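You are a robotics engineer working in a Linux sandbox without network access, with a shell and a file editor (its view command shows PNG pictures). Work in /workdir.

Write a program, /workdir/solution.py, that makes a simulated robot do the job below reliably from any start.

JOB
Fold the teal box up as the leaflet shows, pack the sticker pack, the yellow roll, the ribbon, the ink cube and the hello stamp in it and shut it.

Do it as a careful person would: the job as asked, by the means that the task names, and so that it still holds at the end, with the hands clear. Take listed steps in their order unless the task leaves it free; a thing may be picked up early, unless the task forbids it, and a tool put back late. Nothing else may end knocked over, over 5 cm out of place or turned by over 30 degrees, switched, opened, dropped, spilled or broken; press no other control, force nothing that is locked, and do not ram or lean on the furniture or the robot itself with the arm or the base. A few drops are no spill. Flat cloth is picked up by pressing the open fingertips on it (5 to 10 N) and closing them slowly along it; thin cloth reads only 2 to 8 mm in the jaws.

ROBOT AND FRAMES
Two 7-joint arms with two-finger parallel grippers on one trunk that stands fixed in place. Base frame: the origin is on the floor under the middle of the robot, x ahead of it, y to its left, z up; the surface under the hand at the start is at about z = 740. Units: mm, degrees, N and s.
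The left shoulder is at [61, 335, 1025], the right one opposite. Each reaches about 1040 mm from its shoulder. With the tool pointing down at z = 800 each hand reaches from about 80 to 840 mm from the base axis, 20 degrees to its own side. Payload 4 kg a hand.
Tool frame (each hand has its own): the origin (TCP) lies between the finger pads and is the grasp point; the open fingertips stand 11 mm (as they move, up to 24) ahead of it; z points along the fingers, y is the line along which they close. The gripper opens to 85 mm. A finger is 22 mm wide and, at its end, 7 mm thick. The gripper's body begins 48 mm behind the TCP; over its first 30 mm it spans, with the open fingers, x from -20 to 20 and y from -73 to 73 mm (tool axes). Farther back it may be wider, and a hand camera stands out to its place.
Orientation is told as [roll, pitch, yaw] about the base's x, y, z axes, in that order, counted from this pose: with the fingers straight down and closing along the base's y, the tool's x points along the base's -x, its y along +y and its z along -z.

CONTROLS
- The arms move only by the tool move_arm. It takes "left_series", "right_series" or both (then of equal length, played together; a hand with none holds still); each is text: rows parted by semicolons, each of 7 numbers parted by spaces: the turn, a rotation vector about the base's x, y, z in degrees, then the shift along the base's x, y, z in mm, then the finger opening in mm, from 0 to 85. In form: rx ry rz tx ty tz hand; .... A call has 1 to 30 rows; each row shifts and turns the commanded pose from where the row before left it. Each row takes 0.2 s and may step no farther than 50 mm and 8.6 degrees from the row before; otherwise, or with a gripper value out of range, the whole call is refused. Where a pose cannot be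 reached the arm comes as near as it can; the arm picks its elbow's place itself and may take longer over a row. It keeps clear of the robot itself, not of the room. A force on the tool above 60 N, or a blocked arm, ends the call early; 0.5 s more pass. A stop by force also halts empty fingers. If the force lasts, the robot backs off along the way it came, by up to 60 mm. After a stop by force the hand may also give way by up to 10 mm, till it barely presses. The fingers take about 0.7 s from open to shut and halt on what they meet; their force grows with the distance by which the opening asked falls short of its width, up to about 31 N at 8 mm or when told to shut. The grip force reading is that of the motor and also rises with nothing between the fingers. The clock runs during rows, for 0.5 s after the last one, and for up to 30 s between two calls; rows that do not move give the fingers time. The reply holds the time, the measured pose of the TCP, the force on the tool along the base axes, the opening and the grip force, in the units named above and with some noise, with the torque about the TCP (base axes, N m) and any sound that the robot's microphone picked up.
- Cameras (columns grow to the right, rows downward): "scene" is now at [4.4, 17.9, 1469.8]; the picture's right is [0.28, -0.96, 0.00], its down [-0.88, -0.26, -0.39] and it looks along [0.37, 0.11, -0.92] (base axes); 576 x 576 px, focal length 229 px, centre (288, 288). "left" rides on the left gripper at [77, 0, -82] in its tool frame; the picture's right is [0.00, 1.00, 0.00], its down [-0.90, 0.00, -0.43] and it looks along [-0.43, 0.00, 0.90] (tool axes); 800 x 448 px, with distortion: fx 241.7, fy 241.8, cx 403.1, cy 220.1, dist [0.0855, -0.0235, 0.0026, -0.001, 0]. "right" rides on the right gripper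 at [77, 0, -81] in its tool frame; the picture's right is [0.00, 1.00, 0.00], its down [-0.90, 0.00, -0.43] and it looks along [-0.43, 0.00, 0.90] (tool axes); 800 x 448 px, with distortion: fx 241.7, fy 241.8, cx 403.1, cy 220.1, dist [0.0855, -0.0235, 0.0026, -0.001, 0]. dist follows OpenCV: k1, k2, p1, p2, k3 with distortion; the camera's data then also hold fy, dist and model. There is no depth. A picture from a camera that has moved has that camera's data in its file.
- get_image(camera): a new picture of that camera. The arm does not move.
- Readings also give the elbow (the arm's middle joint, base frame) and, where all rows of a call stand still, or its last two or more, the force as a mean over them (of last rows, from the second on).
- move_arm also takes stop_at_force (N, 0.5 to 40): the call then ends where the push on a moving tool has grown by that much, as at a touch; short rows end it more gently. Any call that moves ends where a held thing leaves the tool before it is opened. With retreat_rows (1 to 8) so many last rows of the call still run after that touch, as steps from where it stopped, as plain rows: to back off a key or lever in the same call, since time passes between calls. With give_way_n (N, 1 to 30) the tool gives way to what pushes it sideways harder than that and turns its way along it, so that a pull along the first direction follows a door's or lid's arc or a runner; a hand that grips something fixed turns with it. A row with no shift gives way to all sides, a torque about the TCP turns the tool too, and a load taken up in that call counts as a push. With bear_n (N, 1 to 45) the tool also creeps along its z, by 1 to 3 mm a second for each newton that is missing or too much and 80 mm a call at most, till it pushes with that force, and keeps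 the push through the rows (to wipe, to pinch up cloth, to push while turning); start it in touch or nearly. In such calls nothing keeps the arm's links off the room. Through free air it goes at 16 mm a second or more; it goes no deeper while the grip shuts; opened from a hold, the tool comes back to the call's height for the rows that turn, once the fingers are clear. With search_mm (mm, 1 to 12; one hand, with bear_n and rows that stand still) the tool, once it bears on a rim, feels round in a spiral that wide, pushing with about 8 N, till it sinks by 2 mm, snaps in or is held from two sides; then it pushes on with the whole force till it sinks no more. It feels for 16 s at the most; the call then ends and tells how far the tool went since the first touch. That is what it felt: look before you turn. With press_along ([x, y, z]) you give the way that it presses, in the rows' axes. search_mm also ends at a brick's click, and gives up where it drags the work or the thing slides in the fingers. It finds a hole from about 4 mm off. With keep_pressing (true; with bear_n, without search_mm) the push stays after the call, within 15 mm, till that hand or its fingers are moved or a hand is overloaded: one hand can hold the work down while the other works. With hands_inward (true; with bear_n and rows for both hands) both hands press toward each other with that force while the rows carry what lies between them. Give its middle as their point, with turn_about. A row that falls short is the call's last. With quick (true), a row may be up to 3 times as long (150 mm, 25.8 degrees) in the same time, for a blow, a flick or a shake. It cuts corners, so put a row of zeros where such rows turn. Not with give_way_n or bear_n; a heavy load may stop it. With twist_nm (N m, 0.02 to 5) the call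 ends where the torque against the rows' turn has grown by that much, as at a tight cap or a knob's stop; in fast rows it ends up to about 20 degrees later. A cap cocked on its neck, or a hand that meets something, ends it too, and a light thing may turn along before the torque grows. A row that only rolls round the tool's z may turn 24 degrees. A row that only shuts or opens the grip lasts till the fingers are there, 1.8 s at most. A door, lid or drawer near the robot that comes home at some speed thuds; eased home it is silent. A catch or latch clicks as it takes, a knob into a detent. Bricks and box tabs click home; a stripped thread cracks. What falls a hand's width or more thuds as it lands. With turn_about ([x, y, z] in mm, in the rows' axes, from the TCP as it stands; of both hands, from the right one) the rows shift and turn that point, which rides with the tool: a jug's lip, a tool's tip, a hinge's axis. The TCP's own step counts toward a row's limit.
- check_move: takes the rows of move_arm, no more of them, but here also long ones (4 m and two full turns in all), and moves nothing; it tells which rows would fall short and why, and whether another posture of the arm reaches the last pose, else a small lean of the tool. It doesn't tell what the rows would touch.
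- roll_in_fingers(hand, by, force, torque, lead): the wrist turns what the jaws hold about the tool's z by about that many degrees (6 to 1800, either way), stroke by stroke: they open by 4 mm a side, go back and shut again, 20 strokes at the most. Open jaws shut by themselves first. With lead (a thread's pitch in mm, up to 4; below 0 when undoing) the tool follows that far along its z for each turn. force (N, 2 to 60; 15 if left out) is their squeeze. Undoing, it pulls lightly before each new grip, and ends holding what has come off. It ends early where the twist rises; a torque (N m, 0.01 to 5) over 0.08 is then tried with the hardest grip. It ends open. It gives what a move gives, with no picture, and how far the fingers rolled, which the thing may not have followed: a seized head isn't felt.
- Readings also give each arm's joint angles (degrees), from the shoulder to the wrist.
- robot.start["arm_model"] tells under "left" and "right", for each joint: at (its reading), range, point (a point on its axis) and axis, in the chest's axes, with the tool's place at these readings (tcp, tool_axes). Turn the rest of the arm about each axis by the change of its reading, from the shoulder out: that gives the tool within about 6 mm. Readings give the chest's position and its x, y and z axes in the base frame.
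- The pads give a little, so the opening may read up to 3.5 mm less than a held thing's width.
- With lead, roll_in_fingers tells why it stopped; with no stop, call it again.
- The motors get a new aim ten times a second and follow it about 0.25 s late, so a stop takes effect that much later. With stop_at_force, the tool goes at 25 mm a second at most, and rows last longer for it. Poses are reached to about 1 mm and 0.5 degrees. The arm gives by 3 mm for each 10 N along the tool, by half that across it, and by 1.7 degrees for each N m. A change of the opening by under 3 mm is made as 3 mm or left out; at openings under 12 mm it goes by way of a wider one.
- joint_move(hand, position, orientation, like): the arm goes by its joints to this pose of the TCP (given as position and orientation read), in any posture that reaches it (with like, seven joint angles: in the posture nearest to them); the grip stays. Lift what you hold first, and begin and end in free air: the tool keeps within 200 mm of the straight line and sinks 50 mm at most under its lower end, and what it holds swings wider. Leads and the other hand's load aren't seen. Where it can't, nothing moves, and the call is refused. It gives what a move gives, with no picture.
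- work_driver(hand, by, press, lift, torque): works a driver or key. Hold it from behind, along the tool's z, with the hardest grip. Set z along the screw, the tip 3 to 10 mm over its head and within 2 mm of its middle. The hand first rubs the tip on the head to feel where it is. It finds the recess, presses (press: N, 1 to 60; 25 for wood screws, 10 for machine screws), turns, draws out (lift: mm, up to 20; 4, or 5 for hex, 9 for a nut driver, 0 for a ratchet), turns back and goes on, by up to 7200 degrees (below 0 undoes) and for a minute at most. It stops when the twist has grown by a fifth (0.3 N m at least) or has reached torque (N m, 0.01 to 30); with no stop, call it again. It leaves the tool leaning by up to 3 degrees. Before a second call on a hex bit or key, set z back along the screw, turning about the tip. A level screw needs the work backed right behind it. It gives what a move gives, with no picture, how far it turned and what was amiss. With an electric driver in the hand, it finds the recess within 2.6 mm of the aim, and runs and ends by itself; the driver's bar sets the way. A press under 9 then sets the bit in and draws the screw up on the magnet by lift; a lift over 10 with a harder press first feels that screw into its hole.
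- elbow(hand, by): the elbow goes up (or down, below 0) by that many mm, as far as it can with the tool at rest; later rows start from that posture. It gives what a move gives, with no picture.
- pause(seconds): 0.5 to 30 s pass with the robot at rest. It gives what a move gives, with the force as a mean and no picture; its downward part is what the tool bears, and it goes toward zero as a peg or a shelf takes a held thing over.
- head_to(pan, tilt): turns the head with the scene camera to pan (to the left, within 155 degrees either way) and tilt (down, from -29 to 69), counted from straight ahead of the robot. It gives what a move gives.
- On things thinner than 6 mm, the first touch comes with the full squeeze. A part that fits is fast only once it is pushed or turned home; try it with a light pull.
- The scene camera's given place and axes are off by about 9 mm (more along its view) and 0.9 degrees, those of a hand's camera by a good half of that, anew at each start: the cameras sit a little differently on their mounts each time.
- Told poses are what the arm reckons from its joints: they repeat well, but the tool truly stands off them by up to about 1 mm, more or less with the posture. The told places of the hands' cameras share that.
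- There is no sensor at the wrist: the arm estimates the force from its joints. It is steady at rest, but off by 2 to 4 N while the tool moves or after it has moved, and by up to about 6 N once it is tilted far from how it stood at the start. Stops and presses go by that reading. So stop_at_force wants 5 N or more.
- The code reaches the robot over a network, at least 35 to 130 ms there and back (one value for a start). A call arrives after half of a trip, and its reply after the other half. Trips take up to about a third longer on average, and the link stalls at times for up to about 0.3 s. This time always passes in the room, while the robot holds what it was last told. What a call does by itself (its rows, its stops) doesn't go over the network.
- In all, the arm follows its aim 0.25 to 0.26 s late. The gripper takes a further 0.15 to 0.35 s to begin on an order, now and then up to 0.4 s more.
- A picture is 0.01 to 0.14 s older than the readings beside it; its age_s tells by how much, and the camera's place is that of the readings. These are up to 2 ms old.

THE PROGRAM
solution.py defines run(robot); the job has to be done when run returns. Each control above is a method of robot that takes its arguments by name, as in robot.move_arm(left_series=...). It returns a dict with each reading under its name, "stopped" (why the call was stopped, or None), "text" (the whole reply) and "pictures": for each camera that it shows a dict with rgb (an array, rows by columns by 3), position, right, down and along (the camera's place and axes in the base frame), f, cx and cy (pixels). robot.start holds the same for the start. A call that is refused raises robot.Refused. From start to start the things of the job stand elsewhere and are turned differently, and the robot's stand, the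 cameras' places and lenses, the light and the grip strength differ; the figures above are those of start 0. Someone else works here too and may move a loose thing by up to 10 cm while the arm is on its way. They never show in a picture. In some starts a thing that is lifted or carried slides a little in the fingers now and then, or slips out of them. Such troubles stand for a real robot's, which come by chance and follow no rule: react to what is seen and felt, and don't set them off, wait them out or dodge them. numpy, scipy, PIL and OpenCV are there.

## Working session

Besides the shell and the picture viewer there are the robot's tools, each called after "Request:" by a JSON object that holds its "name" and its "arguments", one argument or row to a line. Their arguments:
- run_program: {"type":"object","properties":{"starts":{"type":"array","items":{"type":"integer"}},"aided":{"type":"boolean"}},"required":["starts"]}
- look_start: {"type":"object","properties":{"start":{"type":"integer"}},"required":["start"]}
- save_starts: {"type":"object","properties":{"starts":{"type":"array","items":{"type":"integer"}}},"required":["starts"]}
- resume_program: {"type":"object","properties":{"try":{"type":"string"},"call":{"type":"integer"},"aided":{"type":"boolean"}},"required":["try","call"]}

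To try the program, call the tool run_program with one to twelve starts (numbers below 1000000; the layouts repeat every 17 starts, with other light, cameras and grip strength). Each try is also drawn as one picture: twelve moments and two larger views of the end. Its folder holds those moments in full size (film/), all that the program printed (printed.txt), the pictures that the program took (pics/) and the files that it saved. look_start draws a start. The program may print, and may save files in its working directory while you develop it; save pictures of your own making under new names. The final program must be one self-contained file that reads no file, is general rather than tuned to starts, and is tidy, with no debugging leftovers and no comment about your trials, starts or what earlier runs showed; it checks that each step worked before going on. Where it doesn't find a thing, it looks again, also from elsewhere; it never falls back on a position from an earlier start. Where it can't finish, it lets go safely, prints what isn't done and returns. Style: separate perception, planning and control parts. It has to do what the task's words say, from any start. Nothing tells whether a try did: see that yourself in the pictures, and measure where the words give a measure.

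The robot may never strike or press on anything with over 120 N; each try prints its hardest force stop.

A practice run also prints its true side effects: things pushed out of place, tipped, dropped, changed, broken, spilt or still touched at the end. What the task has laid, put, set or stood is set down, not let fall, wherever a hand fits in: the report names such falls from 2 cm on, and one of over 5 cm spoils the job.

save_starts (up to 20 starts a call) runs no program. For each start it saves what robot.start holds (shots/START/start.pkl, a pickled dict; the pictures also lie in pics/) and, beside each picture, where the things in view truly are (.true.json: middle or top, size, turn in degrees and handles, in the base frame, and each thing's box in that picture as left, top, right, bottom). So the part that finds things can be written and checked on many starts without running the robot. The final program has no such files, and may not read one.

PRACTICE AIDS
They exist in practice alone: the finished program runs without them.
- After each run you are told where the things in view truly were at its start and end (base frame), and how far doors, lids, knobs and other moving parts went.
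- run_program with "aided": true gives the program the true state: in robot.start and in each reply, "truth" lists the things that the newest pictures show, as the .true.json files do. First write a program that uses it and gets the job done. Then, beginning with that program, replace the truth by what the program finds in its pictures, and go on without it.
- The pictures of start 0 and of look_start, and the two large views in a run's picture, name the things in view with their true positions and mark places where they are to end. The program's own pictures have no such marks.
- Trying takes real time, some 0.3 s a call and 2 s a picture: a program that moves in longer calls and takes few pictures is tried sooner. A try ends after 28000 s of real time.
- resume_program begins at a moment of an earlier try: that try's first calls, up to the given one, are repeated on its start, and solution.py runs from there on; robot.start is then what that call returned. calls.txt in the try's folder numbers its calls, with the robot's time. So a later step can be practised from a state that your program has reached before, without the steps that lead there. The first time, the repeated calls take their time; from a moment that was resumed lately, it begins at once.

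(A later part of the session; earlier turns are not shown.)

```bash
cd /workdir; cat src/p2_planning.py
```

```text
# ======================================================================================
# Planning
# ======================================================================================
# A pose holds the TCP, the attitude (yaw, lean toward +u, lean toward +v) and the opening, in
# the box frame.  A part that is None stays as it is.

Pose = namedtuple('Pose', 'position attitude width', defaults=(None, None, None))
STILL = Pose()
POINTING_DOWN = np.diag([-1.0, 1.0, -1.0])
SHOULDERS = {LEFT: vec(61, 335, 1025), RIGHT: vec(61, -335, 1025)}
SIGNS = {LEFT: 1, RIGHT: -1}
WRIST_BEHIND_TCP = 310


def tool_axes(attitude):
    yaw, lean_u, lean_v = attitude
    return rotation((-lean_v, lean_u, 0)) @ about_z(yaw) @ POINTING_DOWN


def attitude_of(axes, about_yaw):
    """The attitude of these tool axes, with the yaw within half a turn of `about_yaw`."""
    up = -axes[:, 2]
    leans = math.degrees(math.acos(np.clip(up[2], -1, 1))) * up[:2] / max(np.linalg.norm(up[:2]), 1e-9)
    roll = tool_axes((0, *leans)).T @ axes
    return vec(about_yaw + wrap(-math.degrees(math.atan2(roll[1, 0], roll[0, 0])) - about_yaw), *leans)


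def turned(attitude, angle):
    return vec(attitude[0] + angle, *(about_z(angle)[:2, :2] @ attitude[1:]))


def arm_to(hand, position, attitude):
    """The distance and the bearing from the shoulder to the wrist for a pose in the base frame."""
    arm = position - WRIST_BEHIND_TCP * tool_axes(attitude)[:, 2] - SHOULDERS[hand]
    return np.linalg.norm(arm), math.degrees(math.atan2(arm[1], arm[0]))


def within_reach(hand, box, pose):
    attitude = turned(vec(*pose.attitude), box.yaw)
    distance, bearing = arm_to(hand, box.to_base(pose.position), attitude)
    return 258 < distance < 712 and 30 < SIGNS[hand] * (attitude[0] - bearing) < 310


def tip_ahead(width):
    """How far the fingertips stand ahead of the TCP; they swing on 57.5 mm links."""
    return math.sqrt(57.5 ** 2 - (width / 2 - 5.5) ** 2) - 33


def finger_points(width):
    tip = tip_ahead(width)
    pads = [(x, s * (width / 2 + 7), tip - up) for x in (-11, 11) for s in (-1, 1) for up in range(0, 38, 2)]
    backs = [(x, s * (width / 2 + 13.5), tip - up) for x in (-7.5, 7.5) for s in (-1, 1) for up in range(6, 38, 2)]
    return np.array(pads + backs)


def tips_at(point, attitude, width=0):
    """The middle of the fingertips over a point and their lowest corner at its height."""
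    axes = tool_axes(attitude)
    position = vec(*point) - axes[:, 2] * tip_ahead(width)
    position[2] = point[2] - (finger_points(width) @ axes[2]).min()
    return Pose(position, attitude, width)


def pad_at(point, attitude, facing, width):
    """The lower edge of the pad that faces a direction at a point."""
    axes = tool_axes(attitude)
    edge = vec(0, -np.sign(axes[:, 1] @ facing) * width / 2, tip_ahead(width))
    return Pose(vec(*point) - axes @ edge, attitude, width)


def above(pose, z):
    return pose._replace(position=vec(*pose.position[:2], z))


def nudged(pose, *shift):
    return pose._replace(position=pose.position + vec(*shift))


# ---- folding -------------------------------------------------------------------------

class FlatFold:
    """A panel that lies flat and is raised by its free edge with one pad of an open hand.

    The pad butts against the edge and prises it up by friction until the crease gives.  Then it
    sweeps the panel well past its place, since the card springs back.  All along the hand leans
    `away` from the hand that holds the card down.
    """

    def __init__(self, name, hand, hinge, out, length, yaw, away, leans, sweep, least, slide=0):
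        self.name, self.hand, self.length, self.yaw, self.leans = name, hand, length, yaw, leans
        self.hinge, self.out, self.away = vec(*hinge, 0), vec(*out, 0), vec(*away, 0)
        self.sweep, self.least, self.slide = sweep, least, slide

    def at(self, distance, z, lean=12, progress=0):
        aside = np.interp(progress, (0, 1), self.leans)
        point = self.hinge + distance * self.out + progress * self.slide * self.away + vec(0, 0, z + 11 * sind(aside))
        return pad_at(point, (self.yaw, *(lean * self.out + aside * self.away)[:2]), -self.out, 60)

    def ready(self):
        return self.at(self.length + 7, 12, 6)

    def pushing(self, depth):
        return self.at(self.length - depth, -2, 6)

    def prising(self, depth):
        """Up to 40 degrees with the push kept on, then back out."""
        lead = 1.5 - 2.5 * self.out[0]

        def pose(angle, depth, lead):
            radius = self.length - depth
            return self.at(radius * cosd(angle) - lead * sind(angle),
                           0.6 + radius * sind(angle) + lead * cosd(angle), 6)

        up = [pose(angle, depth, lead) for angle in range(0, 41, 4)]
        down = [pose(30, depth - 4, lead - 2), pose(22, depth - 5, lead / 2 - 2),
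                pose(16, depth - 6, lead / 2 - 3), pose(16, -4, 0)]
        return up + [STILL] * 2, down

    def lifting(self):
        rise = [self.at(self.length * cosd(a) - 8, max(2.8, self.length * sind(a) - 7))
                for a in (15, 20, 25, 32, 40, 50, 60)]
        return [self.at(self.length + 5, 2.5), self.at(self.length - 8, 2.5)] + rise

    def on_arc(self, angle):
        radius = self.length - 8
        return self.at(radius * cosd(angle) + 2 * sind(angle), 1.5 + radius * sind(angle) - 2 * cosd(angle),
                       progress=np.clip((angle - 60) / 50, 0, 1))

    def sweeping(self, top):
        return [self.on_arc(angle) for angle in (*range(70, top, 8), top)]

    def leaving(self, top):
        rest = 0.5 * top
        out = self.at(self.length * cosd(rest - 25) + 6, self.length - 6, progress=1)
        return [self.on_arc(angle) for angle in range(top - 12, int(rest) + 10, -12)] + [out, above(out, 100)]

    def choices(self):
        return [{self.name: angle} for angle in range(0, 121, 4)]


class EarFold:
    """An ear of a standing side, swept round into the tray with the shut fingers."""

    def __init__(self, side, end, hand, attitude, sweep, least):
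        self.name, self.hand, self.attitude, self.sweep, self.least = f'{side} {end} ear', hand, attitude, sweep, least
        self.su, self.sv = (1 if side == 'far' else -1), (1 if end == 'front' else -1)
        self.hinge = vec(88.5 * self.su, PANELS[self.name].point[1], 0)
        self.radius = 40 if end == 'front' else 35

    def at(self, angle, gap=0):
        along = vec(-self.su * sind(angle), self.sv * cosd(angle), 0)
        normal = vec(-self.su * cosd(angle), -self.sv * sind(angle), 0)
        pose = tips_at(self.hinge + self.radius * along + vec(0, 0, 22), self.attitude)
        points = pose.position + finger_points(0) @ tool_axes(self.attitude).T
        return nudged(pose, *(-normal * (((points[points[:, 2] < 45] - self.hinge) @ normal).max() + CARD / 2 + gap)))

    def ready(self):
        return self.at(-34, 7)

    def sweeping(self, top):
        return [self.at(angle) for angle in (*range(-20, top, 15), top)]

    def leaving(self, top):
        out = self.at(72, 4)
        return [self.at(angle) for angle in range(top - 15, 75, -15)] + [out, above(out, 100)]

    def choices(self):
        return [{self.name: angle} for angle in range(-44, 121, 4)]


Hold = namedtuple('Hold', 'hand pose')
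HOLD_FRONT = Hold(LEFT, tips_at((0, 45, 4), (90, 0, 30)))
HOLD_BACK = Hold(RIGHT, tips_at((0, -45, 4), (-180, 0, -30)))
HOLD_BACK_WALL = Hold(RIGHT, tips_at((0, -106, 4), (-180, 0, -33)))
HOLD_LID = Hold(LEFT, tips_at((-4, -172, 4), (180, 0, 30)))

SIDES = {
    'far': (FlatFold('far side', RIGHT, (86, 0), (1, 0), 45, -270, (0, -1), (0, 15), 172, 76, 30), HOLD_FRONT),
    'near': (FlatFold('near side', LEFT, (-86, 2), (-1, 0), 45, 90, (0, 1), (8, 18), 172, 76, 30), HOLD_BACK),
}
EARS = (
    (EarFold('far', 'back', RIGHT, (-270, 0, -15), 168, 85), HOLD_FRONT),
    (EarFold('near', 'back', RIGHT, (-270, 15, -15), 168, 85), HOLD_FRONT),
    (EarFold('far', 'front', LEFT, (180, -10, 20), 155, 78), HOLD_BACK),
    (EarFold('near', 'front', LEFT, (180, 0, 15), 155, 78), HOLD_BACK),
)
LID_FOLDS = (
    FlatFold('near wing', RIGHT, (-81, -214), (-1, 0), 38, -270, (0, -1), (12, 18), 168, 92),
    FlatFold('far wing', RIGHT, (81, -214), (1, 0), 38, -270, (0, -1), (12, 18), 168, 92),
    FlatFold('flap', RIGHT, (38, -277), (0, -1), 39, -180, (1, 0), (4, 12), 102, 45),
)

FRONT_EDGE = FlatFold('inner', LEFT, (0, 126.5), (0, 1), 48.5, 180, (1, 0), (0, 0), None, None)
FRONT_CURLED = {'front': 43, 'rim': 41, 'inner': 14}
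FRONT_LOCKED = {'front': 89.5, 'rim': 81.5, 'inner': 97.5}


def outer_pad(v, z, lean, width=60):
    return pad_at((0, v, z), (180, 0, lean), (0, -1, 0), width)


def inner_pad(v, z, lean, width):
    return pad_at((0, v, z), (180, 0, lean), (0, 1, 0), width)


def curling_path():
    """Pushes the free edge of the front wall up and over, so that its three creases give."""
    up = ((181, 2.5), (168, 2.5), (165, 12), (159, 24), (148, 39), (135, 51))
    over = ((118, 56), (102, 57), (86, 55), (72, 51), (62, 46), (58, 41))
    back = ((69, 56), (86, 62), (102, 65), (119, 64), (140, 60), (146, 62))
    return [[outer_pad(v, z, 12) for v, z in part] for part in (up, over, back)]


def roller(front, rim, inner, lean, width, distance, gap=0):
    """The back of the inner finger on the inner wall, with the three creases at these angles."""
    def way(angle):
        return vec(cosd(angle), sind(angle))

    slope = front + rim + inner
    off = CARD / 2 + gap + 7 * max(0, sind(180 - lean - slope))
    point = vec(81, CARD / 2) + 45.5 * way(front) + 7 * way(front + rim) + distance * way(slope) + off * way(slope - 90)
    return inner_pad(*point, lean, width)


def rolling_path():
    """Stands the front wall up and tucks the inner wall down, till both lie between the pads."""
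    over = ((58, 38, 8, 20, 48, 20), (76, 45, 10, 20, 48, 20), (90, 56, 12, 20, 48, 23),
            (92, 76, 15, 18, 48, 28), (90, 92, 18, 12, 45, 32))
    down = [inner_pad(v, z, 0, 83 - v) for v, z in ((42, 26), (47, 18), (53, 11), (58, 7))]
    return roller(40, 30, 2, 20, 48, 24, gap=9), [roller(*state) for state in over], down


def front_choices():
    cracked = [{'front': a, 'rim': b, 'inner': c} for a in (0, 8) for b in (0, 8, 16) for c in (0, 8, 16)]
    curled = [{'front': a, 'rim': b, 'inner': c} for a in (28, 36, 43, 50, 57) for b in (33, 41, 52) for c in (14, 35, 58)]
    return cracked + curled + [FRONT_LOCKED]


def tray_lifter(angle, push):
    """The shut fingertips against the front wall, with the tray tipped up by an angle."""
    normal, up = vec(0, cosd(angle), sind(angle)), vec(0, -sind(angle), cosd(angle))
    point, attitude = vec(0, -81, CARD / 2) + (163.5 - push) * normal + 22 * up, (90, 0, 35 - angle / 9)
    axes = tool_axes(attitude)
    position = point - axes[:, 2] * tip_ahead(0)
    return Pose(position - normal * ((position + finger_points(0) @ axes.T - point) @ normal).min(), attitude, 0)


def on_rim(angle, lean, down=0, yaw=260):
    """The shut fingertips on top of the front wall, with the tray tipped up by an angle."""
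    v, z = vec(-81, CARD / 2) + 160 * vec(cosd(angle), sind(angle)) + 46.5 * vec(-sind(angle), cosd(angle))
    return tips_at((0, v - 11 * cosd(lean), z - down), (yaw, 0, lean))


def lid_point(back, lid, distance, out):
    """A point on the lid's middle line, `out` above its middle plane."""
    along, normal = vec(0, -cosd(back + lid), sind(back + lid)), vec(0, -sind(back + lid), -cosd(back + lid))
    return vec(0, -81 - 45 * cosd(back), CARD / 2 + 45 * sind(back)) + distance * along + out * normal


def lid_pusher(back, lid, distance, lean, gap=0):
    """The wide open hand with the back of its front fingertip on the lid."""
    attitude, tip = (-180, 0, -lean), tip_ahead(85)
    axes, normal = tool_axes(attitude), vec(0, -sind(back + lid), -cosd(back + lid))
    finger = np.array([(0, -42.5, tip), (0, -49.5, tip), (0, -56, tip - 6)]) @ axes.T
    position = lid_point(back, lid, distance, CARD / 2 + gap) - finger[1]
    return Pose(position - normal * ((finger - finger[1]) @ normal).min(), attitude, 85)


def braced_pusher(lid, gap=0):
    """The front fingertip on the lid while the rear pad keeps the back wall upright."""
    pose = lid_pusher(90, lid, 85, 98 - lid, gap)
    rear = pose.position + tool_axes(pose.attitude) @ vec(0, 42.5, tip_ahead(85))
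    return lid_pusher(90, lid, 85 + (-82.8 - rear[1]) / sind(lid), 98 - lid, gap)


def lid_path(back, lid):
    """From beside the open lid to half shut."""
    start = lid_pusher(back - 2, lid - 2, 140, 38, gap=14) if lid < 20 else lid_pusher(back - 2, lid - 2, 100, 40, gap=20)
    rising = [lid_pusher(b, lid, np.interp(b, (74, 85, 90), (142, 130, 115)) if lid < 20 else 100, 39)
              for b in (*range(int(back), 88, 6), 90)]
    closing = [lid_pusher(90, a, max(88, 115 - 1.2 * a), 40) for a in range(int(lid) + 5, 50, 5)]
    return start, rising + closing + [braced_pusher(52)]


def flap_pusher(lid, flap):
    """The shut fingertips against the flap's outside, but no lower than the top of the box."""
    slope = lid + flap
    point = lid_point(90, lid, 151, 0) + vec(0, 29 * sind(slope) - CARD / 2 * cosd(slope), 29 * cosd(slope) + CARD / 2 * sind(slope))
    return tips_at((0, point[1] + 11.5, max(52, point[2])), (260, 0, 2))


# ---- where to work -------------------------------------------------------------------

def foot_near(table, y0, y1):
    """The least x of a leaflet's foot between two values of y."""
    points = [point for foot in table.leaflets for point in np.linspace(*foot, 30) if y0 <= point[1] <= y1]
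    return min([point[0] for point in points], default=np.inf)


def first_side(box, table):
    """The side with more room at its edge, from the leaflet behind or the table's edge in front."""
    far, near = box.to_base([(131, 0, 0), (-131, 0, 0)])
    far_room = foot_near(table, far[1] - 130, far[1] + 60) - far[0] - 42
    return 'far' if far_room > min(20, near[0] - table.near - 22) else 'near'


def work_place(box, table, things, front_room):
    """A place within both arms' reach that leaves `front_room` (u, v pairs) free of the things."""
    y = -240.0
    x = min(max(425, table.near + 152), foot_near(table, y - 330, y + 150) - 180)
    for thing in things:
        for point in thing.outline():
            y = min([y] + [point[1] - v for u, v in front_room if abs(point[0] - x) < u + 8])
    return box.moved(x, max(y, table.right + 341), 0)


ROOM_TO_FOLD = ((20, 208), (90, 188), (150, 150))
ROOM_TO_TIP = ((20, 125), (95, 100))


def sliding_path(box, goal, grip, obstacles):
    """Places through which the box is slid by its point `grip` with the least rubbing on things."""
    outline = box.from_base(np.vstack(panel_corners(box)))
    outline = np.vstack([np.linspace(a, b, 8) for a, b in zip(outline, np.roll(outline, -1, 0))])

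    def clearance_along(path):
        gaps = []
        for a, b in zip([box] + path, path):
            for share in np.linspace(0.1, 1, 10):
                yaw = a.yaw + share * (b.yaw - a.yaw)
                held = (1 - share) * a.to_base(grip) + share * b.to_base(grip)
                points = (outline - grip) @ about_z(yaw).T + held
                gaps.append(np.linalg.norm(points[:, None, :2] - obstacles[:, :2], axis=2).min(initial=15))
        return sum(gaps) / len(gaps) + min(gaps)

    backed_off = [[box.moved(*box.to_base((0, -back, 0))[:2], box.yaw), goal] for back in (25, 50)]
    return max([[goal]] + backed_off, key=lambda path: clearance_along(path) - 0.5 * len(path))


# ---- packing -------------------------------------------------------------------------

Slot = namedtuple('Slot', 'u v yaw')
SLOTS = {
    'hello stamp': Slot(-45, 33, 0),
    'ink cube': Slot(3, 32, 0),
    'ribbon': Slot(47, 23, 0),
    'sticker pack': Slot(-35, -27, 90),
    'yellow roll': Slot(36, -37, 90),
}
FLOOR = (-73, 73), (-70, 66)
Transfer = namedtuple('Transfer', 'hand grasp place')


def in_slot(name, slot, box):
    return Thing(name, *box.to_base((slot.u, slot.v, CARD)), box.yaw + slot.yaw)


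def is_packed(thing, box):
    """Whether the thing lies on the floor of the tray, clear of where the wings and the flap go."""
    points = box.from_base(thing.corners())
    return all(low <= points[:, k].min() and points[:, k].max() <= high for k, (low, high) in enumerate(FLOOR))


def thing_points(thing):
    outline = thing.outline()
    if not thing.kind.round:
        outline = np.vstack([np.linspace(a, b, 10) for a, b in zip(outline, np.roll(outline, -1, 0))])
    middle = vec(thing.x, thing.y)
    points = np.vstack([outline, (outline[::2] + middle) / 2, middle])
    return np.c_[points, np.full(len(points), thing.z + thing.kind.height)]


def leaflet_points(table):
    points = [vec(*point, TABLE_TOP) + vec(LEAFLET_SLOPE * height + behind, 0, height)
              for foot in table.leaflets for point in np.linspace(*foot, 36)
              for height in np.linspace(10, LEAFLET_HEIGHT, 9) for behind in (-6, 40 * (height > 250))]
    return np.array(points).reshape(-1, 3)


def box_points(box):
    points = np.vstack([placed(box.frames(), EDGE_PANEL, EDGE_PLACE + vec(0, 0, face)) for face in (0, CARD)])
    return points[points[:, 2] > TABLE_TOP + 25]


def gripper_points(width):
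    """The outline of the hand, level by level, in its tool frame."""
    def block(x0, x1, y0, y1, up):
        corners = np.array([(x0, y0), (x1, y0), (x1, y1), (x0, y1)])
        sides = [np.linspace(a, b, 2 + int(np.abs(b - a).max() / (4 if up < 10 else 12)))
                 for a, b in zip(corners, np.roll(corners, -1, 0))]
        return [(x, y, tip_ahead(width) - up) for x, y in np.vstack(sides)]

    half, knuckle, points = width / 2, 63 + 15 * width / 85, []
    for s in (1, -1):
        points += block(-11, 11, s * half, s * (half + 7), 0) + block(-8, 8, s * half, s * (half + 13.5), 6)
        points += block(-14, 14, s * half, s * (half + 21), 42) + block(-19, 19, s * half, s * knuckle, 52)
    points += block(-42, 42, -30, 30, 90) + block(-57, 105, -22, 22, 95) + block(-47, 90, -55, 55, 155)
    return np.array(points)


def clearance(pose, obstacles, most=30):
    """The least level distance from the hand, coming down to a pose, to anything that high."""
    points = pose.position + gripper_points(pose.width) @ tool_axes(pose.attitude).T
    near = obstacles[np.linalg.norm(obstacles[:, :2] - pose.position[:2], axis=1) < 170]
    gaps = np.linalg.norm(points[:, None, :2] - near[:, :2], axis=2)
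    return gaps[points[:, None, 2] < near[:, 2] + 3].min(initial=most)


def grip_pose(thing, box, attitude, play):
    """The hand round a thing's upper part, with `play` between each pad and the thing."""
    point = box.from_base((thing.x, thing.y, thing.z + max(6, thing.kind.height - 13)))
    return tips_at(point, attitude, thing.kind.width)._replace(width=thing.kind.width + 2 * play)


def plan_transfer(thing, slot, box, obstacles):
    """The hand and the poses with which a thing is best taken and set in its slot, or None."""
    obstacles = box.from_base(obstacles)
    target, kind = in_slot(thing.name, slot, box), thing.kind
    period = 15 if kind.round else 90 if kind.length == kind.width else 180
    best, found = 1.0, None
    for hand, lean in ((LEFT, 0), (LEFT, 12), (RIGHT, 0), (RIGHT, -12)):
        places = [grip_pose(target, box, vec(yaw, 0, lean), 4) for yaw in slot.yaw + np.arange(-360, 361, 180)]
        places = [(clearance(pose, obstacles), pose) for pose in places if within_reach(hand, box, above(pose, 90))]
        for yaw in wrap(thing.yaw - box.yaw, period) + np.arange(-360, 361, period):
            for (room, place), play in ((p, play) for p in places for play in (11, 6)):
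                grasp = grip_pose(thing, box, turned(place.attitude, yaw - place.attitude[0]), play)
                if not all(within_reach(hand, box, pose) for pose in (grasp, above(grasp, 130))):
                    continue
                score = min(clearance(grasp, obstacles, 20), 5 * room) + play / 2 - 4 \
                    - abs(yaw - place.attitude[0]) / 90 - abs(lean) / 6 - 5 * (hand == RIGHT)
                if score > best:
                    best, found = score, Transfer(hand, grasp, place)
        if best > 14:
            break
    return found


def way_out(pose, box, table):
    """The pose drawn back toward the robot till the hand can turn freely of the leaflets."""
    point = box.to_base(pose.position)
    point[0] = min(point[0], foot_near(table, point[1] - 260, point[1] + 130) - 115)
    return pose._replace(position=box.from_base(point))


def carrying_path(transfer, box, table):
    """Low over the table, then just over the wall."""
    grasp, place = transfer.grasp._replace(width=None), transfer.place._replace(width=None)
    high = nudged(place, 0, 0, 52)
    path = [nudged(grasp, 0, 0, 36)]
    path.append(way_out(path[0], box, table))
    shares = np.linspace(0, 1, 30)[:, None]
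    line = path[1].position * (1 - shares) + above(high, path[1].position[2]).position * shares
    clear = np.flatnonzero(line[:, 1] > 170)
    if len(clear):
        share = shares[clear[-1]]
        path.append(Pose(line[clear[-1]], grasp.attitude * (1 - share) + place.attitude * share))
    if min(pose.position[1] for pose in path) < 150:
        path = [above(pose, high.position[2]) for pose in path]
    return path + [above(path[-1], high.position[2]), high]
```

```bash
cd /workdir; cat src/p3_control.py
```

```text
# ======================================================================================
# Control
# ======================================================================================

class Arms:
    """Moves the two hands through poses that are given in the frame of `box`."""

    def __init__(self, robot):
        self.robot, self.reading = robot, robot.start
        self.box = Box(0, 0, 0)
        self.aims = {}
        for hand in HANDS:
            position = vec(*self.reading[hand + '_position'])
            bearing = arm_to(hand, position, (0, 0, 0))[1]
            yaw = bearing + SIGNS[hand] * (170 - self.reading[hand + '_joint angles'][6])
            self.aims[hand] = Pose(position, vec(yaw, 0, 0), min(85.0, self.width(hand)))
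            self.take_measured(hand)

    def width(self, hand):
        return self.reading[hand + '_width']

    def force(self, hand):
        return vec(*self.reading[hand + '_ft_force']) @ about_z(self.box.yaw)

    def aim(self, hand):
        aim = self.aims[hand]
        return Pose(self.box.from_base(aim.position), turned(aim.attitude, -self.box.yaw))

    def take_measured(self, hand):
        axes = Rotation.from_euler('xyz', self.reading[hand + '_orientation'], degrees=True).as_matrix()
        self.aims[hand] = self.aims[hand]._replace(
            position=vec(*self.reading[hand + '_position']),
            attitude=attitude_of(axes @ POINTING_DOWN, self.aims[hand].attitude[0]))

    def _rows(self, hand, poses, step):
        rows, last = [], self.aims[hand]
        for pose in poses:
            position = last.position if pose.position is None else self.box.to_base(pose.position)
            attitude = last.attitude if pose.attitude is None else turned(vec(*pose.attitude), self.box.yaw)
            width = last.width if pose.width is None else float(np.clip(pose.width, 0, 85))
            count = math.ceil(max(1, np.linalg.norm(position - last.position) / step,
                                  np.linalg.norm(attitude - last.attitude) / 7.5))
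            rows += [Pose(p, a, width) for p, a in zip(np.linspace(last.position, position, count + 1)[1:],
                                                       np.linspace(last.attitude, attitude, count + 1)[1:])]
            last = rows[-1]
        return rows

    def _series(self, hand, rows):
        texts = []
        for row in rows:
            last, self.aims[hand] = self.aims[hand], row
            turn = Rotation.from_matrix(tool_axes(row.attitude) @ tool_axes(last.attitude).T).as_rotvec(degrees=True)
            texts.append(' '.join(f'{value:.3f}' for value in (*turn, *(row.position - last.position), row.width)))
        return ';'.join(texts)

    def move(self, paths, step=45, carrying=False, **options):
        """Plays the hands' paths together.  Returns whether a touch ended it, if one was asked for."""
        rows = {hand: self._rows(hand, paths.get(hand, ()), step) for hand in HANDS}
        count = max(map(len, rows.values()))
        for hand in HANDS:
            rows[hand] += (rows[hand][-1:] or [self.aims[hand]]) * (count - len(rows[hand]))
        done = 0
        while done < count:
            before = dict(self.aims)
            series = {hand + '_series': self._series(hand, rows[hand][done:done + 30]) for hand in HANDS}
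            try:
                self.reading = self.robot.move_arm(**series, **options)
            except self.robot.Refused as refusal:
                self.aims = before
                raise Setback(f'a move was refused: {refusal}')
            stop = self.reading['stopped'] or ''
            short = 'out of reach' in self.reading['text']
            if not stop and not short:
                done += 30
                continue
            row = re.search(r'row (\d+)', stop or self.reading['text'])
            done += int(row.group(1)) - 1 if row else 0
            for hand in HANDS:
                self.aims[hand] = rows[hand][min(done, count - 1)]
                self.take_measured(hand)
            if 'held thing left' in stop and not carrying:
                continue
            if 'stop_at_force' in options and 'held thing left' not in stop and not short:
                return True
            raise Setback(stop or 'a pose was out of reach')
        return False

    def go(self, hand, *poses, **options):
        return self.move({hand: poses}, **options)

    def shift(self, hand, *shift, wait=0, **options):
        return self.go(hand, nudged(self.aim(hand), *shift), *[STILL] * wait, **options)

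    def settle(self, hand, *poses, **options):
        """Ends in free air and takes up the small lag of the arm there."""
        self.go(hand, *poses, STILL, STILL, **options)
        self.aims[hand] = self.aims[hand]._replace(position=vec(*self.reading[hand + '_position']))

    def press(self, hand, force):
        """From just above the card, presses straight down on it."""
        free = self.force(hand)
        self.shift(hand, 0, 0, -13, wait=2, step=4)
        for _ in range(4):
            felt = self.force(hand) - free
            aside = np.where(np.abs(felt[:2]) > 4, felt[:2], 0)
            if felt[2] > force - 3 and not aside.any():
                break
            self.shift(hand, *np.clip(aside / 2, -5, 5), -np.clip((force - felt[2]) / 2, -3, 9), wait=2, step=4)
        if (self.force(hand) - free)[2] < 0.6 * force:
            raise Setback('the card is not held down')


class Job:
    """The steps of the job.  Each is looked at afterwards and tried again if it did not work."""

    TRIES = 4

    def __init__(self, robot):
        self.robot, self.arms = robot, Arms(robot)
        self.mounts, self.things, self.packed = {}, {}, {}
        self.table = self.clutter = self.hold = None

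    @property
    def box(self):
        return self.arms.box

    @box.setter
    def box(self, box):
        self.arms.box = box

    # ---- looking ---------------------------------------------------------------------

    def view(self, camera):
        return View(camera, self.robot.get_image(camera=camera)['pictures'][camera], self.mounts.get(camera))

    def scene_views(self):
        """The scene from the head as it is, then turned to other sides."""
        yield self.view('scene')
        for pan, tilt in ((0, 62), (-25, 60), (25, 60), (0, 62)):
            self.robot.head_to(pan=pan, tilt=tilt)
            yield self.view('scene')

    def lookout(self, v, z, yaw):
        """A pose over the box's middle line from which to look down, with a yaw in the base frame."""
        point = self.box.to_base((0, v, z))
        point[0] = max(330, min(point[0], foot_near(self.table, -1000, 1000) - 125))
        return Pose(self.box.from_base(point), (yaw - self.box.yaw, 0, 0), 0)

    def survey(self):
        """Finds the blank, calibrates the cameras on it and maps the table."""
        for scene in self.scene_views():
            box = search_box(scene, Box(450, -200, 0), range(-180, 180, 12))
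            if box is None:
                continue
            self.box = search_box(scene, box, box.yaw + np.arange(-8, 9, 2))
            self.table = find_table(scene, self.box)
            if abs(self.box.yaw) > 60 or self.box.y > 50:
                raise Failure('the blank lies where the arms cannot work on it')
            views = [scene]
            for left_yaw, right_yaw, z in ((250, -90, 140), (180, -180, 100), (90, -265, 160)):
                self.arms.move({LEFT: [self.lookout(150, z, left_yaw), STILL],
                                RIGHT: [self.lookout(-170, z, right_yaw), STILL]})
                views += [self.view(hand) for hand in HANDS]
            box, mounts = calibrate(views, self.box)
            if min(agreement([view], box) for view in views) > 0.3:
                self.box, self.mounts = box, mounts
                self.table = find_table(scene, box)
                self.things = find_things(scene, self.table)
                self.clutter = find_clutter(scene, box, self.table, self.things.values())
                return
            self.stand_aside()
        raise Failure('the blank was not found')

    def measure(self, cameras=HANDS, choices=()):
        views = [self.view(camera) for camera in cameras]
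        box = measure_box(views, self.box, choices)
        if agreement(views, box) < 0.3:
            raise Setback('the box is not where it was')
        self.box = box

    def find_box_again(self, choices):
        """Looks at the box from above and, if it has moved far, seeks it with the head."""
        scenes = self.scene_views()
        while True:
            self.travel({LEFT: self.lookout(150, 200, 180), RIGHT: self.lookout(-170, 200, -180)}, 200)
            try:
                return self.measure(choices=choices)
            except Setback:
                self.stand_aside()
                scene = next(scenes, None)
                if scene is None:
                    raise Failure('the box was lost from sight')
                box = search_box(scene, self.box, self.box.yaw + np.arange(-40, 41, 4))
                self.box = refine_box([scene], box, (6, 4, 2)) if box else self.box

    # ---- moving about ----------------------------------------------------------------

    def let_go(self):
        if self.hold:
            hand, self.hold = self.hold.hand, None
            self.arms.go(hand, above(self.arms.aim(hand), 36), step=8)

    def travel(self, targets, height):
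        """Lifts the hands and takes them above their target poses."""
        if self.hold and self.hold.hand in targets:
            self.let_go()
        lifts = {hand: above(self.arms.aim(hand), height) for hand in targets
                 if self.arms.aim(hand).position[2] < height - 1}
        self.arms.move({hand: [pose] for hand, pose in lifts.items()})
        self.arms.move({hand: [above(pose, height), STILL] for hand, pose in targets.items()})

    def stand_aside(self):
        """Takes both hands up and out of the head's view of the table."""
        places = {LEFT: (400, 330, 0), RIGHT: (400, -520, 0)}
        self.travel({hand: Pose(self.box.from_base(place), (SIGNS[hand] * 180 - self.box.yaw, 0, 0))
                     for hand, place in places.items()}, 260)

    def achieve(self, what, done, act, choices=()):
        """Acts until the box is seen to be as it should."""
        for attempt in range(self.TRIES):
            if done():
                return
            try:
                act(attempt)
                self.measure(choices=choices)
            except Setback as setback:
                print(f'{what}: {setback}')
                self.recover(choices)
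        if not done():
            raise Failure(f'{what} did not work')

    def recover(self, choices):
        for _ in range(self.TRIES):
            try:
                self.release()
                return self.find_box_again(choices)
            except Setback as setback:
                print(f'drawing back: {setback}')
        raise Failure('the hands cannot draw back')

    def release(self):
        """Opens a hand that pinches something, then lifts both."""
        self.let_go()
        arms = self.arms
        arms.move({hand: [Pose(width=arms.width(hand) + 12)] * 4 for hand in HANDS
                   if arms.width(hand) > arms.aims[hand].width + 1.5})
        arms.move({hand: [above(arms.aim(hand), max(150, arms.aim(hand).position[2]))] for hand in HANDS}, step=20)

    def get_set(self, hand, start, hold, height=105):
        """One hand above `start` and the other holding the card down, on a fresh look at the box."""
        for _ in range(self.TRIES):
            box = self.box
            self.travel({hand: start, **({} if self.hold is hold else {hold.hand: hold.pose})}, height)
            if self.hold is hold:
                return
            self.measure()
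            if box.distance_to(self.box) < 10:
                box = self.box
                self.arms.go(hold.hand, above(hold.pose, 50))
                self.arms.settle(hold.hand, hold.pose._replace(position=hold.pose.position + vec(0, 0, 3)), step=12)
                self.hold = hold
                self.arms.press(hold.hand, 36)
                self.measure([hand])
                if box.distance_to(self.box) < 10:
                    return
                self.let_go()
        raise Setback('the box does not stay in place')

    # ---- folding ---------------------------------------------------------------------

    def crack(self, fold, force):
        """Prises a flat panel up until its crease gives."""
        arms, hand, helper = self.arms, fold.hand, other(fold.hand)
        arms.go(hand, above(fold.ready(), 50))
        arms.settle(hand, fold.ready(), step=15)
        free, depth = arms.force(hand), 14
        arms.go(hand, fold.pushing(-7), fold.pushing(4), step=4)
        arms.move({hand: [fold.pushing(depth), STILL, STILL], helper: [nudged(arms.aim(helper), *(8 * fold.out))]}, step=3)
        missing = force - (arms.force(hand) - free) @ fold.out
        if missing > 1.5:
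            depth += min(7, missing / 1.1)
            arms.go(hand, fold.pushing(depth), STILL, step=3)
        up, down = fold.prising(depth)
        arms.go(hand, *up, step=3)
        arms.move({hand: down, helper: [nudged(arms.aim(helper), *(-8 * fold.out))]}, step=4)

    def fold_flat(self, fold, hold, height=105):
        def act(attempt):
            self.get_set(fold.hand, fold.ready(), hold, height)
            if self.box.angle(fold.name) < 6:
                self.crack(fold, 19 + 3 * attempt)
            else:
                self.arms.settle(fold.hand, above(fold.ready(), 50), fold.ready(), step=15)
            top = fold.sweep + 2 * attempt * (self.box.angle(fold.name) > 30)
            self.arms.go(fold.hand, *fold.lifting(), step=5)
            self.arms.go(fold.hand, *fold.sweeping(top), *[STILL] * (15 if top > 120 else 2))
            self.arms.go(fold.hand, *fold.leaving(top), step=14)

        self.achieve(f'folding the {fold.name}', lambda: self.box.angle(fold.name) >= fold.least, act, fold.choices())

    def fold_side(self, side):
        fold, hold = SIDES[side]
        self.fold_flat(fold, hold)
        self.box = self.box.folded({f'{side} {end} ear': -28 for end in ('front', 'back')})

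    def fold_ear(self, ear, hold):
        def act(attempt):
            self.get_set(ear.hand, ear.ready(), hold)
            top = ear.sweep + 3 * attempt
            self.arms.settle(ear.hand, ear.ready(), step=25)
            self.arms.go(ear.hand, *ear.sweeping(top), *[STILL] * 15)
            self.arms.go(ear.hand, *ear.leaving(top))

        self.achieve(f'folding the {ear.name}', lambda: self.box.angle(ear.name) >= ear.least, act, ear.choices())

    def slide_box(self, goal, hand, grip):
        """Pinches a standing wall and slides the box over the table."""
        def act(_):
            if self.hold is None or self.hold.hand == hand:
                self.travel({hand: grip, other(hand): self.lookout(-SIGNS[hand] * 170, 0, -SIGNS[hand] * 180)}, 105)
            self.arms.go(hand, above(grip, 100), STILL, STILL)
            self.arms.go(hand, grip, step=20)
            self.arms.go(hand, *[Pose(width=0)] * 4)
            if not 1.2 < self.arms.width(hand) < 14:
                raise Setback('the wall is not between the fingers')
            watch = Pose(vec(0, -SIGNS[hand] * 170, 0), self.arms.aim(other(hand)).attitude * vec(1, 0, 0))
            self.travel({other(hand): watch}, 150)
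            obstacles = np.vstack([leaflet_points(self.table)[::18], self.clutter,
                                   *map(thing_points, self.things.values())])
            for place in sliding_path(self.box, self.box.moved(*goal[:3]), grip.position, obstacles):
                self.box = place
                self.arms.move({hand: [grip._replace(width=None), STILL], other(hand): [above(watch, 150)]}, step=15)
            self.arms.go(hand, *[Pose(width=grip.width)] * 3, above(grip, 105), step=25)

        self.achieve('sliding the box', lambda: self.box.distance_to(goal) < 12, act)

    def fold_sides(self):
        """Raises one side, slides the blank by it to where there is room, raises the other."""
        first = first_side(self.box, self.table)
        self.fold_side(first)
        fold = SIDES[first][0]
        grip = tips_at(fold.hinge + 2 * fold.out + 20 * fold.away + vec(0, 0, 15), (fold.yaw, *(10 * fold.away[:2])), 45)
        self.slide_box(work_place(self.box, self.table, self.things.values(), ROOM_TO_FOLD), fold.hand, grip)
        self.fold_side('near' if first == 'far' else 'far')

    def fold_ears(self):
        for ear, hold in EARS:
            self.fold_ear(ear, hold)

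    def curl_front(self):
        def act(attempt):
            self.get_set(LEFT, FRONT_EDGE.ready(), HOLD_BACK, 125)
            if sum(map(self.box.angle, FRONT_CURLED)) < 10:
                self.crack(FRONT_EDGE, 19 + 3 * attempt)
            else:
                self.arms.settle(LEFT, FRONT_EDGE.ready(), step=15)
            up, over, back = curling_path()
            self.arms.go(LEFT, *up, step=5)
            self.arms.go(LEFT, *over, *[STILL] * 6, step=8)
            self.arms.go(LEFT, *back, above(back[-1], 125), step=12)

        self.achieve('raising the front wall', lambda: min(self.box.angle('front'), self.box.angle('rim')) > 27,
                     act, front_choices())

    def roll_front(self):
        """Rolls the inner wall over the ears and presses its tabs into their slots."""
        def act(_):
            start, over, down = rolling_path()
            self.get_set(LEFT, start, HOLD_BACK, 125)
            self.arms.settle(LEFT, start, step=20)
            self.arms.go(LEFT, *over, STILL, STILL, step=8)
            for pose in down:
                self.arms.go(LEFT, pose, STILL, STILL, step=5)
            for width in (17, 10, 0):
                self.arms.go(LEFT, outer_pad(83, 9, 0, width), *[STILL] * 4, step=4)
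            upright = self.arms.width(LEFT) < 12
            self.arms.go(LEFT, *[Pose(width=22 if upright else 50)] * 3)
            self.arms.go(LEFT, above(self.arms.aim(LEFT), 85 if upright else 125), step=20)
            if upright:
                rim = tips_at((0, 70, 60), (180, 0, 0))
                self.arms.settle(LEFT, rim, STILL, STILL)
                self.arms.go(LEFT, nudged(rim, 0, 0, -22), STILL, STILL, step=4)
                self.arms.go(LEFT, rim, above(rim, 125), step=20)

        self.achieve('locking the front wall', lambda: self.box.angle('front') > 82 and self.box.angle('inner') > 85,
                     act, front_choices())

    def fold_front(self):
        self.curl_front()
        self.roll_front()

    def crease_back(self):
        """Creases the back wall by tipping the tray up over it, which leaves the lid lying flat."""
        goal = work_place(self.box, self.table, self.things.values(), ROOM_TO_TIP)
        if abs(goal.y - self.box.y) > 14 or abs(goal.x - self.box.x) > 20 or abs(self.box.yaw) > 5:
            self.slide_box(goal, LEFT, tips_at((0, 77.5, 22), (180, 0, 0), 35))

        def act(_):
            tilt = int(self.box.angle('back'))
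            self.get_set(LEFT, tray_lifter(tilt, -9), HOLD_BACK_WALL, 105 + 2 * tilt)
            self.arms.settle(LEFT, tray_lifter(tilt, -9), step=25)
            self.arms.go(LEFT, *[tray_lifter(a, 7) for a in (tilt, *range(tilt + 4, 30, 4))], STILL, STILL, step=6)
            self.arms.go(LEFT, *[tray_lifter(a, 6) for a in range(34, 96, 6)], *[STILL] * 20)
            self.arms.go(LEFT, *[tray_lifter(a, 4) for a in range(86, 55, -6)], tray_lifter(52, 0), tray_lifter(50, -30))

        self.box = self.box._replace(on_lid=True)
        self.achieve('creasing the back wall', lambda: self.box.angle('back') > 28, act,
                     [{'back': angle} for angle in np.arange(0, 61, 1.5)])

    def fold_lid(self):
        self.travel({LEFT: Pose(self.arms.aim(LEFT).position), RIGHT: Pose(vec(0, -300, 0))}, 210)
        self.arms.go(LEFT, above(HOLD_LID.pose, 210))
        for fold in LID_FOLDS:
            self.fold_flat(fold, HOLD_LID)

    def lower_tray(self):
        def act(_):
            tilt = self.box.angle('back')
            self.travel({LEFT: Pose(self.arms.aim(LEFT).position), RIGHT: WATCHING}, 230)
            self.travel({LEFT: on_rim(tilt, 0)}, 230)
            self.measure()
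            self.arms.settle(LEFT, on_rim(tilt + 5, 0), step=25)
            self.arms.go(LEFT, *[on_rim(a, 25 * (1 - a / tilt)) for a in np.linspace(tilt, 0, 9)],
                         on_rim(0, 25, 4), STILL, STILL, step=8)
            self.arms.go(LEFT, on_rim(0, 25, -15), step=6)
            self.arms.go(LEFT, above(on_rim(0, 0), 130))
            self.box = self.box._replace(on_lid=False)

        self.achieve('lowering the tray', lambda: not self.box.on_lid, act)

    # ---- shutting --------------------------------------------------------------------

    def shut(self):
        def act(_):
            arms = self.arms
            start, path = lid_path(self.box.angle('back'), self.box.angle('lid'))
            self.travel({LEFT: on_rim(0, 25), RIGHT: start}, 200)
            self.measure()
            arms.settle(LEFT, on_rim(0, 25, -8), step=25)
            arms.go(LEFT, on_rim(0, 25, 7), step=4)
            arms.settle(RIGHT, start, step=25)
            arms.go(RIGHT, *path, STILL, STILL, step=12)
            arms.go(LEFT, on_rim(0, 25, -8), nudged(on_rim(0, 25, -8), 0, 45, 0), step=12)
            arms.move({RIGHT: [braced_pusher(a) for a in range(55, 71, 3)],
                       LEFT: [nudged(flap_pusher(70, 55), 0, 30, 0)]}, step=12)
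            arms.settle(LEFT)
            self.box = self.box.folded({'back': 90, 'lid': 67})
            self.look_at_lid()
            arms.go(LEFT, *[flap_pusher(70, a) for a in range(50, 116, 5)], STILL, STILL, step=6)
            angles = range(72, 83, 2)
            arms.move({RIGHT: [braced_pusher(a) for a in angles] + [STILL] * 2,
                       LEFT: [flap_pusher(a, 185 - a) for a in angles]}, step=3)
            arms.shift(LEFT, 0, 25, 5, step=8)
            arms.shift(LEFT, 0, 70, 60)
            arms.go(RIGHT, *[braced_pusher(a) for a in (84, 86, 88, 90)], braced_pusher(90, -2), *[STILL] * 10, step=3)
            arms.shift(RIGHT, 0, -4, 10, step=4)
            arms.shift(RIGHT, 0, -4, 25, wait=10, step=4)
            arms.shift(RIGHT, 0, -40, 110, wait=5, step=20)
            self.box = self.box.folded({'back': 88, 'lid': 91, 'flap': 87})

        self.achieve('shutting the lid', lambda: self.box.angle('back') > 80 and self.box.angle('back') + self.box.angle('lid') > 176,
                     act, lid_choices())

    def look_at_lid(self):
        self.measure()

    # ---- the whole -------------------------------------------------------------------

    def steps(self):
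        return [('finding the blank', self.survey),
                ('the sides', self.fold_sides),
                ('the ears', self.fold_ears),
                ('the front wall', self.fold_front),
                ('the back wall', self.crease_back),
                ('the wings and the flap', self.fold_lid),
                ('setting the tray down', self.lower_tray),
                *[(f'packing the {name}', lambda name=name: self.pack(name)) for name in SLOTS],
                ('shutting the box', self.shut)]


def run(robot):
    job = Job(robot)
    steps = job.steps()
    for index, (_, step) in enumerate(steps):
        try:
            step()
        except (Failure, Setback) as problem:
            print(f'Stopped, since {problem}. Not done: ' + ', '.join(name for name, _ in steps[index:]) + '.')
            job.give_up()
            return
    print('The box is folded, packed and shut.')
```

```bash
cd /workdir; cat dev/lib.py dev/geo.py; cat last.sh mont.py; ls runs | tail -20
```

```text
import json, glob, os, sys, time, pickle
from PIL import Image
for _f in sorted(glob.glob('/workdir/src/p*.py')):
    exec(compile(open(_f).read(), _f, 'exec'))
np.set_printoptions(suppress=True, precision=2, linewidth=200)
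def pic(path):
    d = json.load(open(path.replace('.png', '.json'))); d['rgb'] = np.array(Image.open(path).convert('RGB')); return d
def view(path, mounts={}):
    cam = path[:-4].split('_')[-1]
    return View(cam, pic(path), mounts.get(cam))
def truth(n):
    out = {}
    for cam in ('left', 'right', 'scene'):
        for t in json.load(open('/workdir/shots/%d/pics/000_%s.true.json' % (n, cam)))['things']: out[t['name']] = t
    return out
def true_box(n):
    t = truth(n % 17)['teal box']; return Box(t['centre'][0], t['centre'][1], t['yaw'] % 360-180)
def overlay(v, box, sc=1, reach=4):
    im = cv2.resize(v.rgb.astype(np.uint8), None, fx=sc, fy=sc, interpolation=cv2.INTER_CUBIC)
    e = expected_edges(v, box); s = seen_edges(e, reach)
    for P, col in ((e.pixels, (255,0,0)), (s.pixels, (255,255,0))):
        for p in P: cv2.circle(im, tuple(int(round(((x+.5)*sc-.5)*16)) for x in p), 12, col, -1, cv2.LINE_AA, 4)
    return im
def save(ims, cols, name='m'):
    h = max(i.shape[0] for i in ims); w = max(i.shape[1] for i in ims)
    W = np.zeros((h*((len(ims)+cols-1)//cols), w*cols, 3), np.uint8)
    for k, i in enumerate(ims): W[k//cols*h:k//cols*h+i.shape[0], k%cols*w:k%cols*w+i.shape[1]] = np.clip(i, 0, 255)
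    Image.fromarray(W).save('/workdir/pics/%s.png' % name)
"""Offline clearance model: gripper and box as point clouds."""
import numpy as np, math, cv2
from scipy.spatial import cKDTree
from scipy.spatial.transform import Rotation as Rot
def tip_ahead(w):
    y = 37.0-(85-w)/2
    return math.sqrt(57.5**2-y*y)-33
def boxpts(lo, hi, s):
    ax = [np.linspace(a, b, max(2, int(math.ceil((b-a)/s))+1)) for a, b in zip(lo, hi)]
    G = np.stack(np.meshgrid(*ax, indexing='ij'), -1).reshape(-1, 3)
    on = np.zeros(len(G), bool)
    for k in range(3): on |= np.isclose(G[:, k], lo[k]) | np.isclose(G[:, k], hi[k])
    return G[on]
_c = {}
def gripper(w):
    w = round(w)
    if w in _c: return _c[w]
    t = tip_ahead(w); h = w/2; P = []
    for s in (1, -1):
        m = np.array([1, s, 1])
        P.append(boxpts((-11, h, t-37.5), (11, h+7, t), 1.5)*m)
        P.append(boxpts((-7.5, h+7, t-37.5), (7.5, h+13.5, t-6), 2)*m)
        kn = 63+15*w/85
        for b in np.arange(37.5-t, 105, 3):
            out = np.interp(b, [37.5-t, 46-t, 72-27*w/85, 105], [h+13.5, h+28, kn, kn-15+15*w/85])
            inn = np.interp(b, [37.5-t, 48, 49], [h, h*0.6, 0])
            x = 14 if b < 35 else 19
            P.append(boxpts((-x, inn, -b-0.1), (x, out, -b), 3)*m)
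    for b in np.arange(70, 360, 4):
        r = 40 if b < 140 else 47
        a = np.linspace(0, 2*np.pi, 60)
        P.append(np.stack([r*np.cos(a), r*np.sin(a), -b+0*a], 1))
    P.append(boxpts((-57, -22, -127), (-35, 22, -87), 4))
    P.append(boxpts((35, -22, -125), (105, 22, -78), 4))
    P.append(boxpts((35, -55, -185), (90, 55, -140), 4))
    _c[w] = np.vstack(P)
    return _c[w]
def gpts(p, R, w): return gripper(w) @ np.asarray(R).T + np.asarray(p)
def rotm(a, d): return Rot.from_rotvec(np.array(a, float)*d, degrees=True).as_matrix()
def panels():
    P = {'base': (None, None, None, [(-86,-81),(86,-81),(86,81),(-86,81)])}
    for n, s in (('far', 1), ('near', -1)):
        P[n] = ('base', (86*s, 0), (0, -s, 0), [(86*s,-79),(131*s,-79),(131*s,77.5),(86*s,77.5)])
        P[n+'F'] = (n, (0, 77.5), (1, 0, 0), [(89*s,77.5),(129*s,77.5),(129*s,122),(115*s,136),(89*s,136)])
        P[n+'B'] = (n, (0, -79), (-1, 0, 0), [(89*s,-79),(129*s,-79),(129*s,-118),(117*s,-130),(89*s,-130)])
    P['front'] = ('base', (0, 81), (1, 0, 0), [(-85,81),(85,81),(85,126.5),(-85,126.5)])
    P['top'] = ('front', (0, 126.5), (1, 0, 0), [(-83,126.5),(83,126.5),(83,133.5),(-83,133.5)])
    P['inner'] = ('top', (0, 133.5), (1, 0, 0), [(-82,133.5),(82,133.5),(82,175),(-82,175)])
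    P['back'] = ('base', (0, -81), (-1, 0, 0), [(-85,-81),(85,-81),(85,-126),(-85,-126)])
    P['lid'] = ('back', (0, -126), (-1, 0, 0), [(-81,-126),(81,-126),(81,-277),(-81,-277)])
    P['flap'] = ('lid', (0, -277), (-1, 0, 0), [(-77,-277),(77,-277),(65,-316),(-65,-316)])
    for n, s in (('farW', 1), ('nearW', -1)):
        P[n] = ('lid', (81*s, 0), (0, -s, 0), [(81*s,-133),(105*s,-140),(119*s,-160),(119*s,-260),(81*s,-272)])
    return P
PAN = panels()
def fk(ang):
    T = {}
    for n, (par, pt, ax, poly) in PAN.items():
        if par is None: T[n] = (np.eye(3), np.zeros(3)); continue
        R = rotm(ax, ang.get(n, 0)); c = np.array([*pt, 1.5]); Rp, tp = T[par]
        T[n] = (Rp @ R, Rp @ (c-R @ c)+tp)
    return T
_p = {}
def ppts(n):
    if n not in _p:
        poly = np.array(PAN[n][3], np.float32); lo, hi = poly.min(0), poly.max(0)
        G = np.stack(np.meshgrid(np.arange(lo[0], hi[0]+.1, 1.5), np.arange(lo[1], hi[1]+.1, 1.5)), -1).reshape(-1, 2)
        G = G[[cv2.pointPolygonTest(poly, (float(a), float(b)), False) >= 0 for a, b in G]]
        _p[n] = cKDTree(np.c_[G, np.full(len(G), 1.5)])
    return _p[n]
def clear_box(pose, ang, lim=25):
    G = gpts(*pose); out = {}
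    for n, (R, t) in fk(ang).items():
        d = ppts(n).query((G-t) @ R, distance_upper_bound=lim+2)[0].min()-1.5
        if d < lim: out[n] = round(float(d), 1)
    if G[:, 2].min() < lim: out['table'] = round(float(G[:, 2].min()), 1)
    return out
def clear_hands(a, b): return round(float(cKDTree(gpts(*a)).query(gpts(*b))[0].min()), 1)
def draw(poses, ang, sc=1.5):
    """views: from the robot (v left, z up), from above, from the front wall side"""
    ims = []
    for ax, (x0, x1), (y0, y1) in (((lambda P: (-P[:,1], P[:,2])), (-230, 330), (-20, 330)), ((lambda P: (-P[:,1], P[:,0])), (-230, 330), (-175, 175)), ((lambda P: (P[:,0], P[:,2])), (-280, 280), (-20, 330))):
        im = np.full((int((y1-y0)*sc), int((x1-x0)*sc), 3), 255, np.uint8)
        def px(P):
            x, y = ax(P); return np.stack([(x-x0)*sc, (y1-y)*sc], 1).astype(np.int32)
        for pose, col in zip(poses, ((200,60,60), (60,60,200), (200,150,0), (120,120,120))):
            q = px(gpts(*pose)); ok = (q >= 0).all(1) & (q[:,0] < im.shape[1]) & (q[:,1] < im.shape[0]); im[q[ok,1], q[ok,0]] = col
        for n, (R, t) in fk(ang).items():
            P = np.array([(*p, 1.5) for p in PAN[n][3]]) @ R.T+t
            cv2.polylines(im, [px(P)], True, (0,130,120), 2)
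        cv2.rectangle(im, (0,0), (im.shape[1]-1, im.shape[0]-1), (0,0,0))
        ims.append(im)
    return np.hstack(ims)
def lidframe(pose, back):
    """a pose given in the frame of the flat lid -> the base's frame"""
    R = rotm((-1,0,0), back); c = np.array([0,-81,1.5])
    return (R @ (pose[0]-c)+c, R @ pose[1], pose[2])
#!/bin/bash
d=$(ls -d /workdir/runs/*/ | sort | tail -1); echo $d; cut -c1-${1:-330} $d/printed.txt; ls $d/pics | grep png | tr '\n' ' '
#!/usr/bin/env python3
"""mont.py [run-prefix|last] cols scale names... -> pics/m.png"""
import sys, glob
from PIL import Image, ImageDraw
run = sorted(glob.glob('/workdir/runs/*/'))[-1] if sys.argv[1]=='last' else glob.glob('/workdir/runs/'+sys.argv[1]+'*/')[0]
cols=int(sys.argv[2]); sc=float(sys.argv[3]); names=sys.argv[4:]
fs=sorted(f for f in glob.glob(run+'pics/*.png') if not f.split('/')[-1].startswith('000'))
if names:
    sel=[]
    for n in names:
        if ':' in n:
            a,b=n.split(':'); sel+=fs[int(a) if a else None:int(b) if b else None]
        else: sel+=[f for f in fs if n in f.split('/')[-1]]
    fs=sel
w,h=int(800*sc),int(448*sc)
W=Image.new('RGB',(w*cols,h*((len(fs)+cols-1)//cols)))
for i,f in enumerate(fs):
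    im=Image.open(f).convert('RGB')
    if 'scene' in f: im=im.crop((128,130,528,354))
    im=im.resize((w,h),Image.LANCZOS); ImageDraw.Draw(im).text((4,4),f.split('/')[-1][:-4],fill=(255,255,0))
    W.paste(im,((i%cols)*w,(i//cols)*h))
W.save('/workdir/pics/m.png'); print(run,[f.split('/')[-1] for f in fs])
028_start14
029_start14
030_start14
031_start14
032_start14
033_start14
034_start14
035_start14
036_start14
037_start14
038_start14
039_start14
040_start14
041_start14
042_start10
042_start11
042_start3
042_start4
042_start6
042_start8
```

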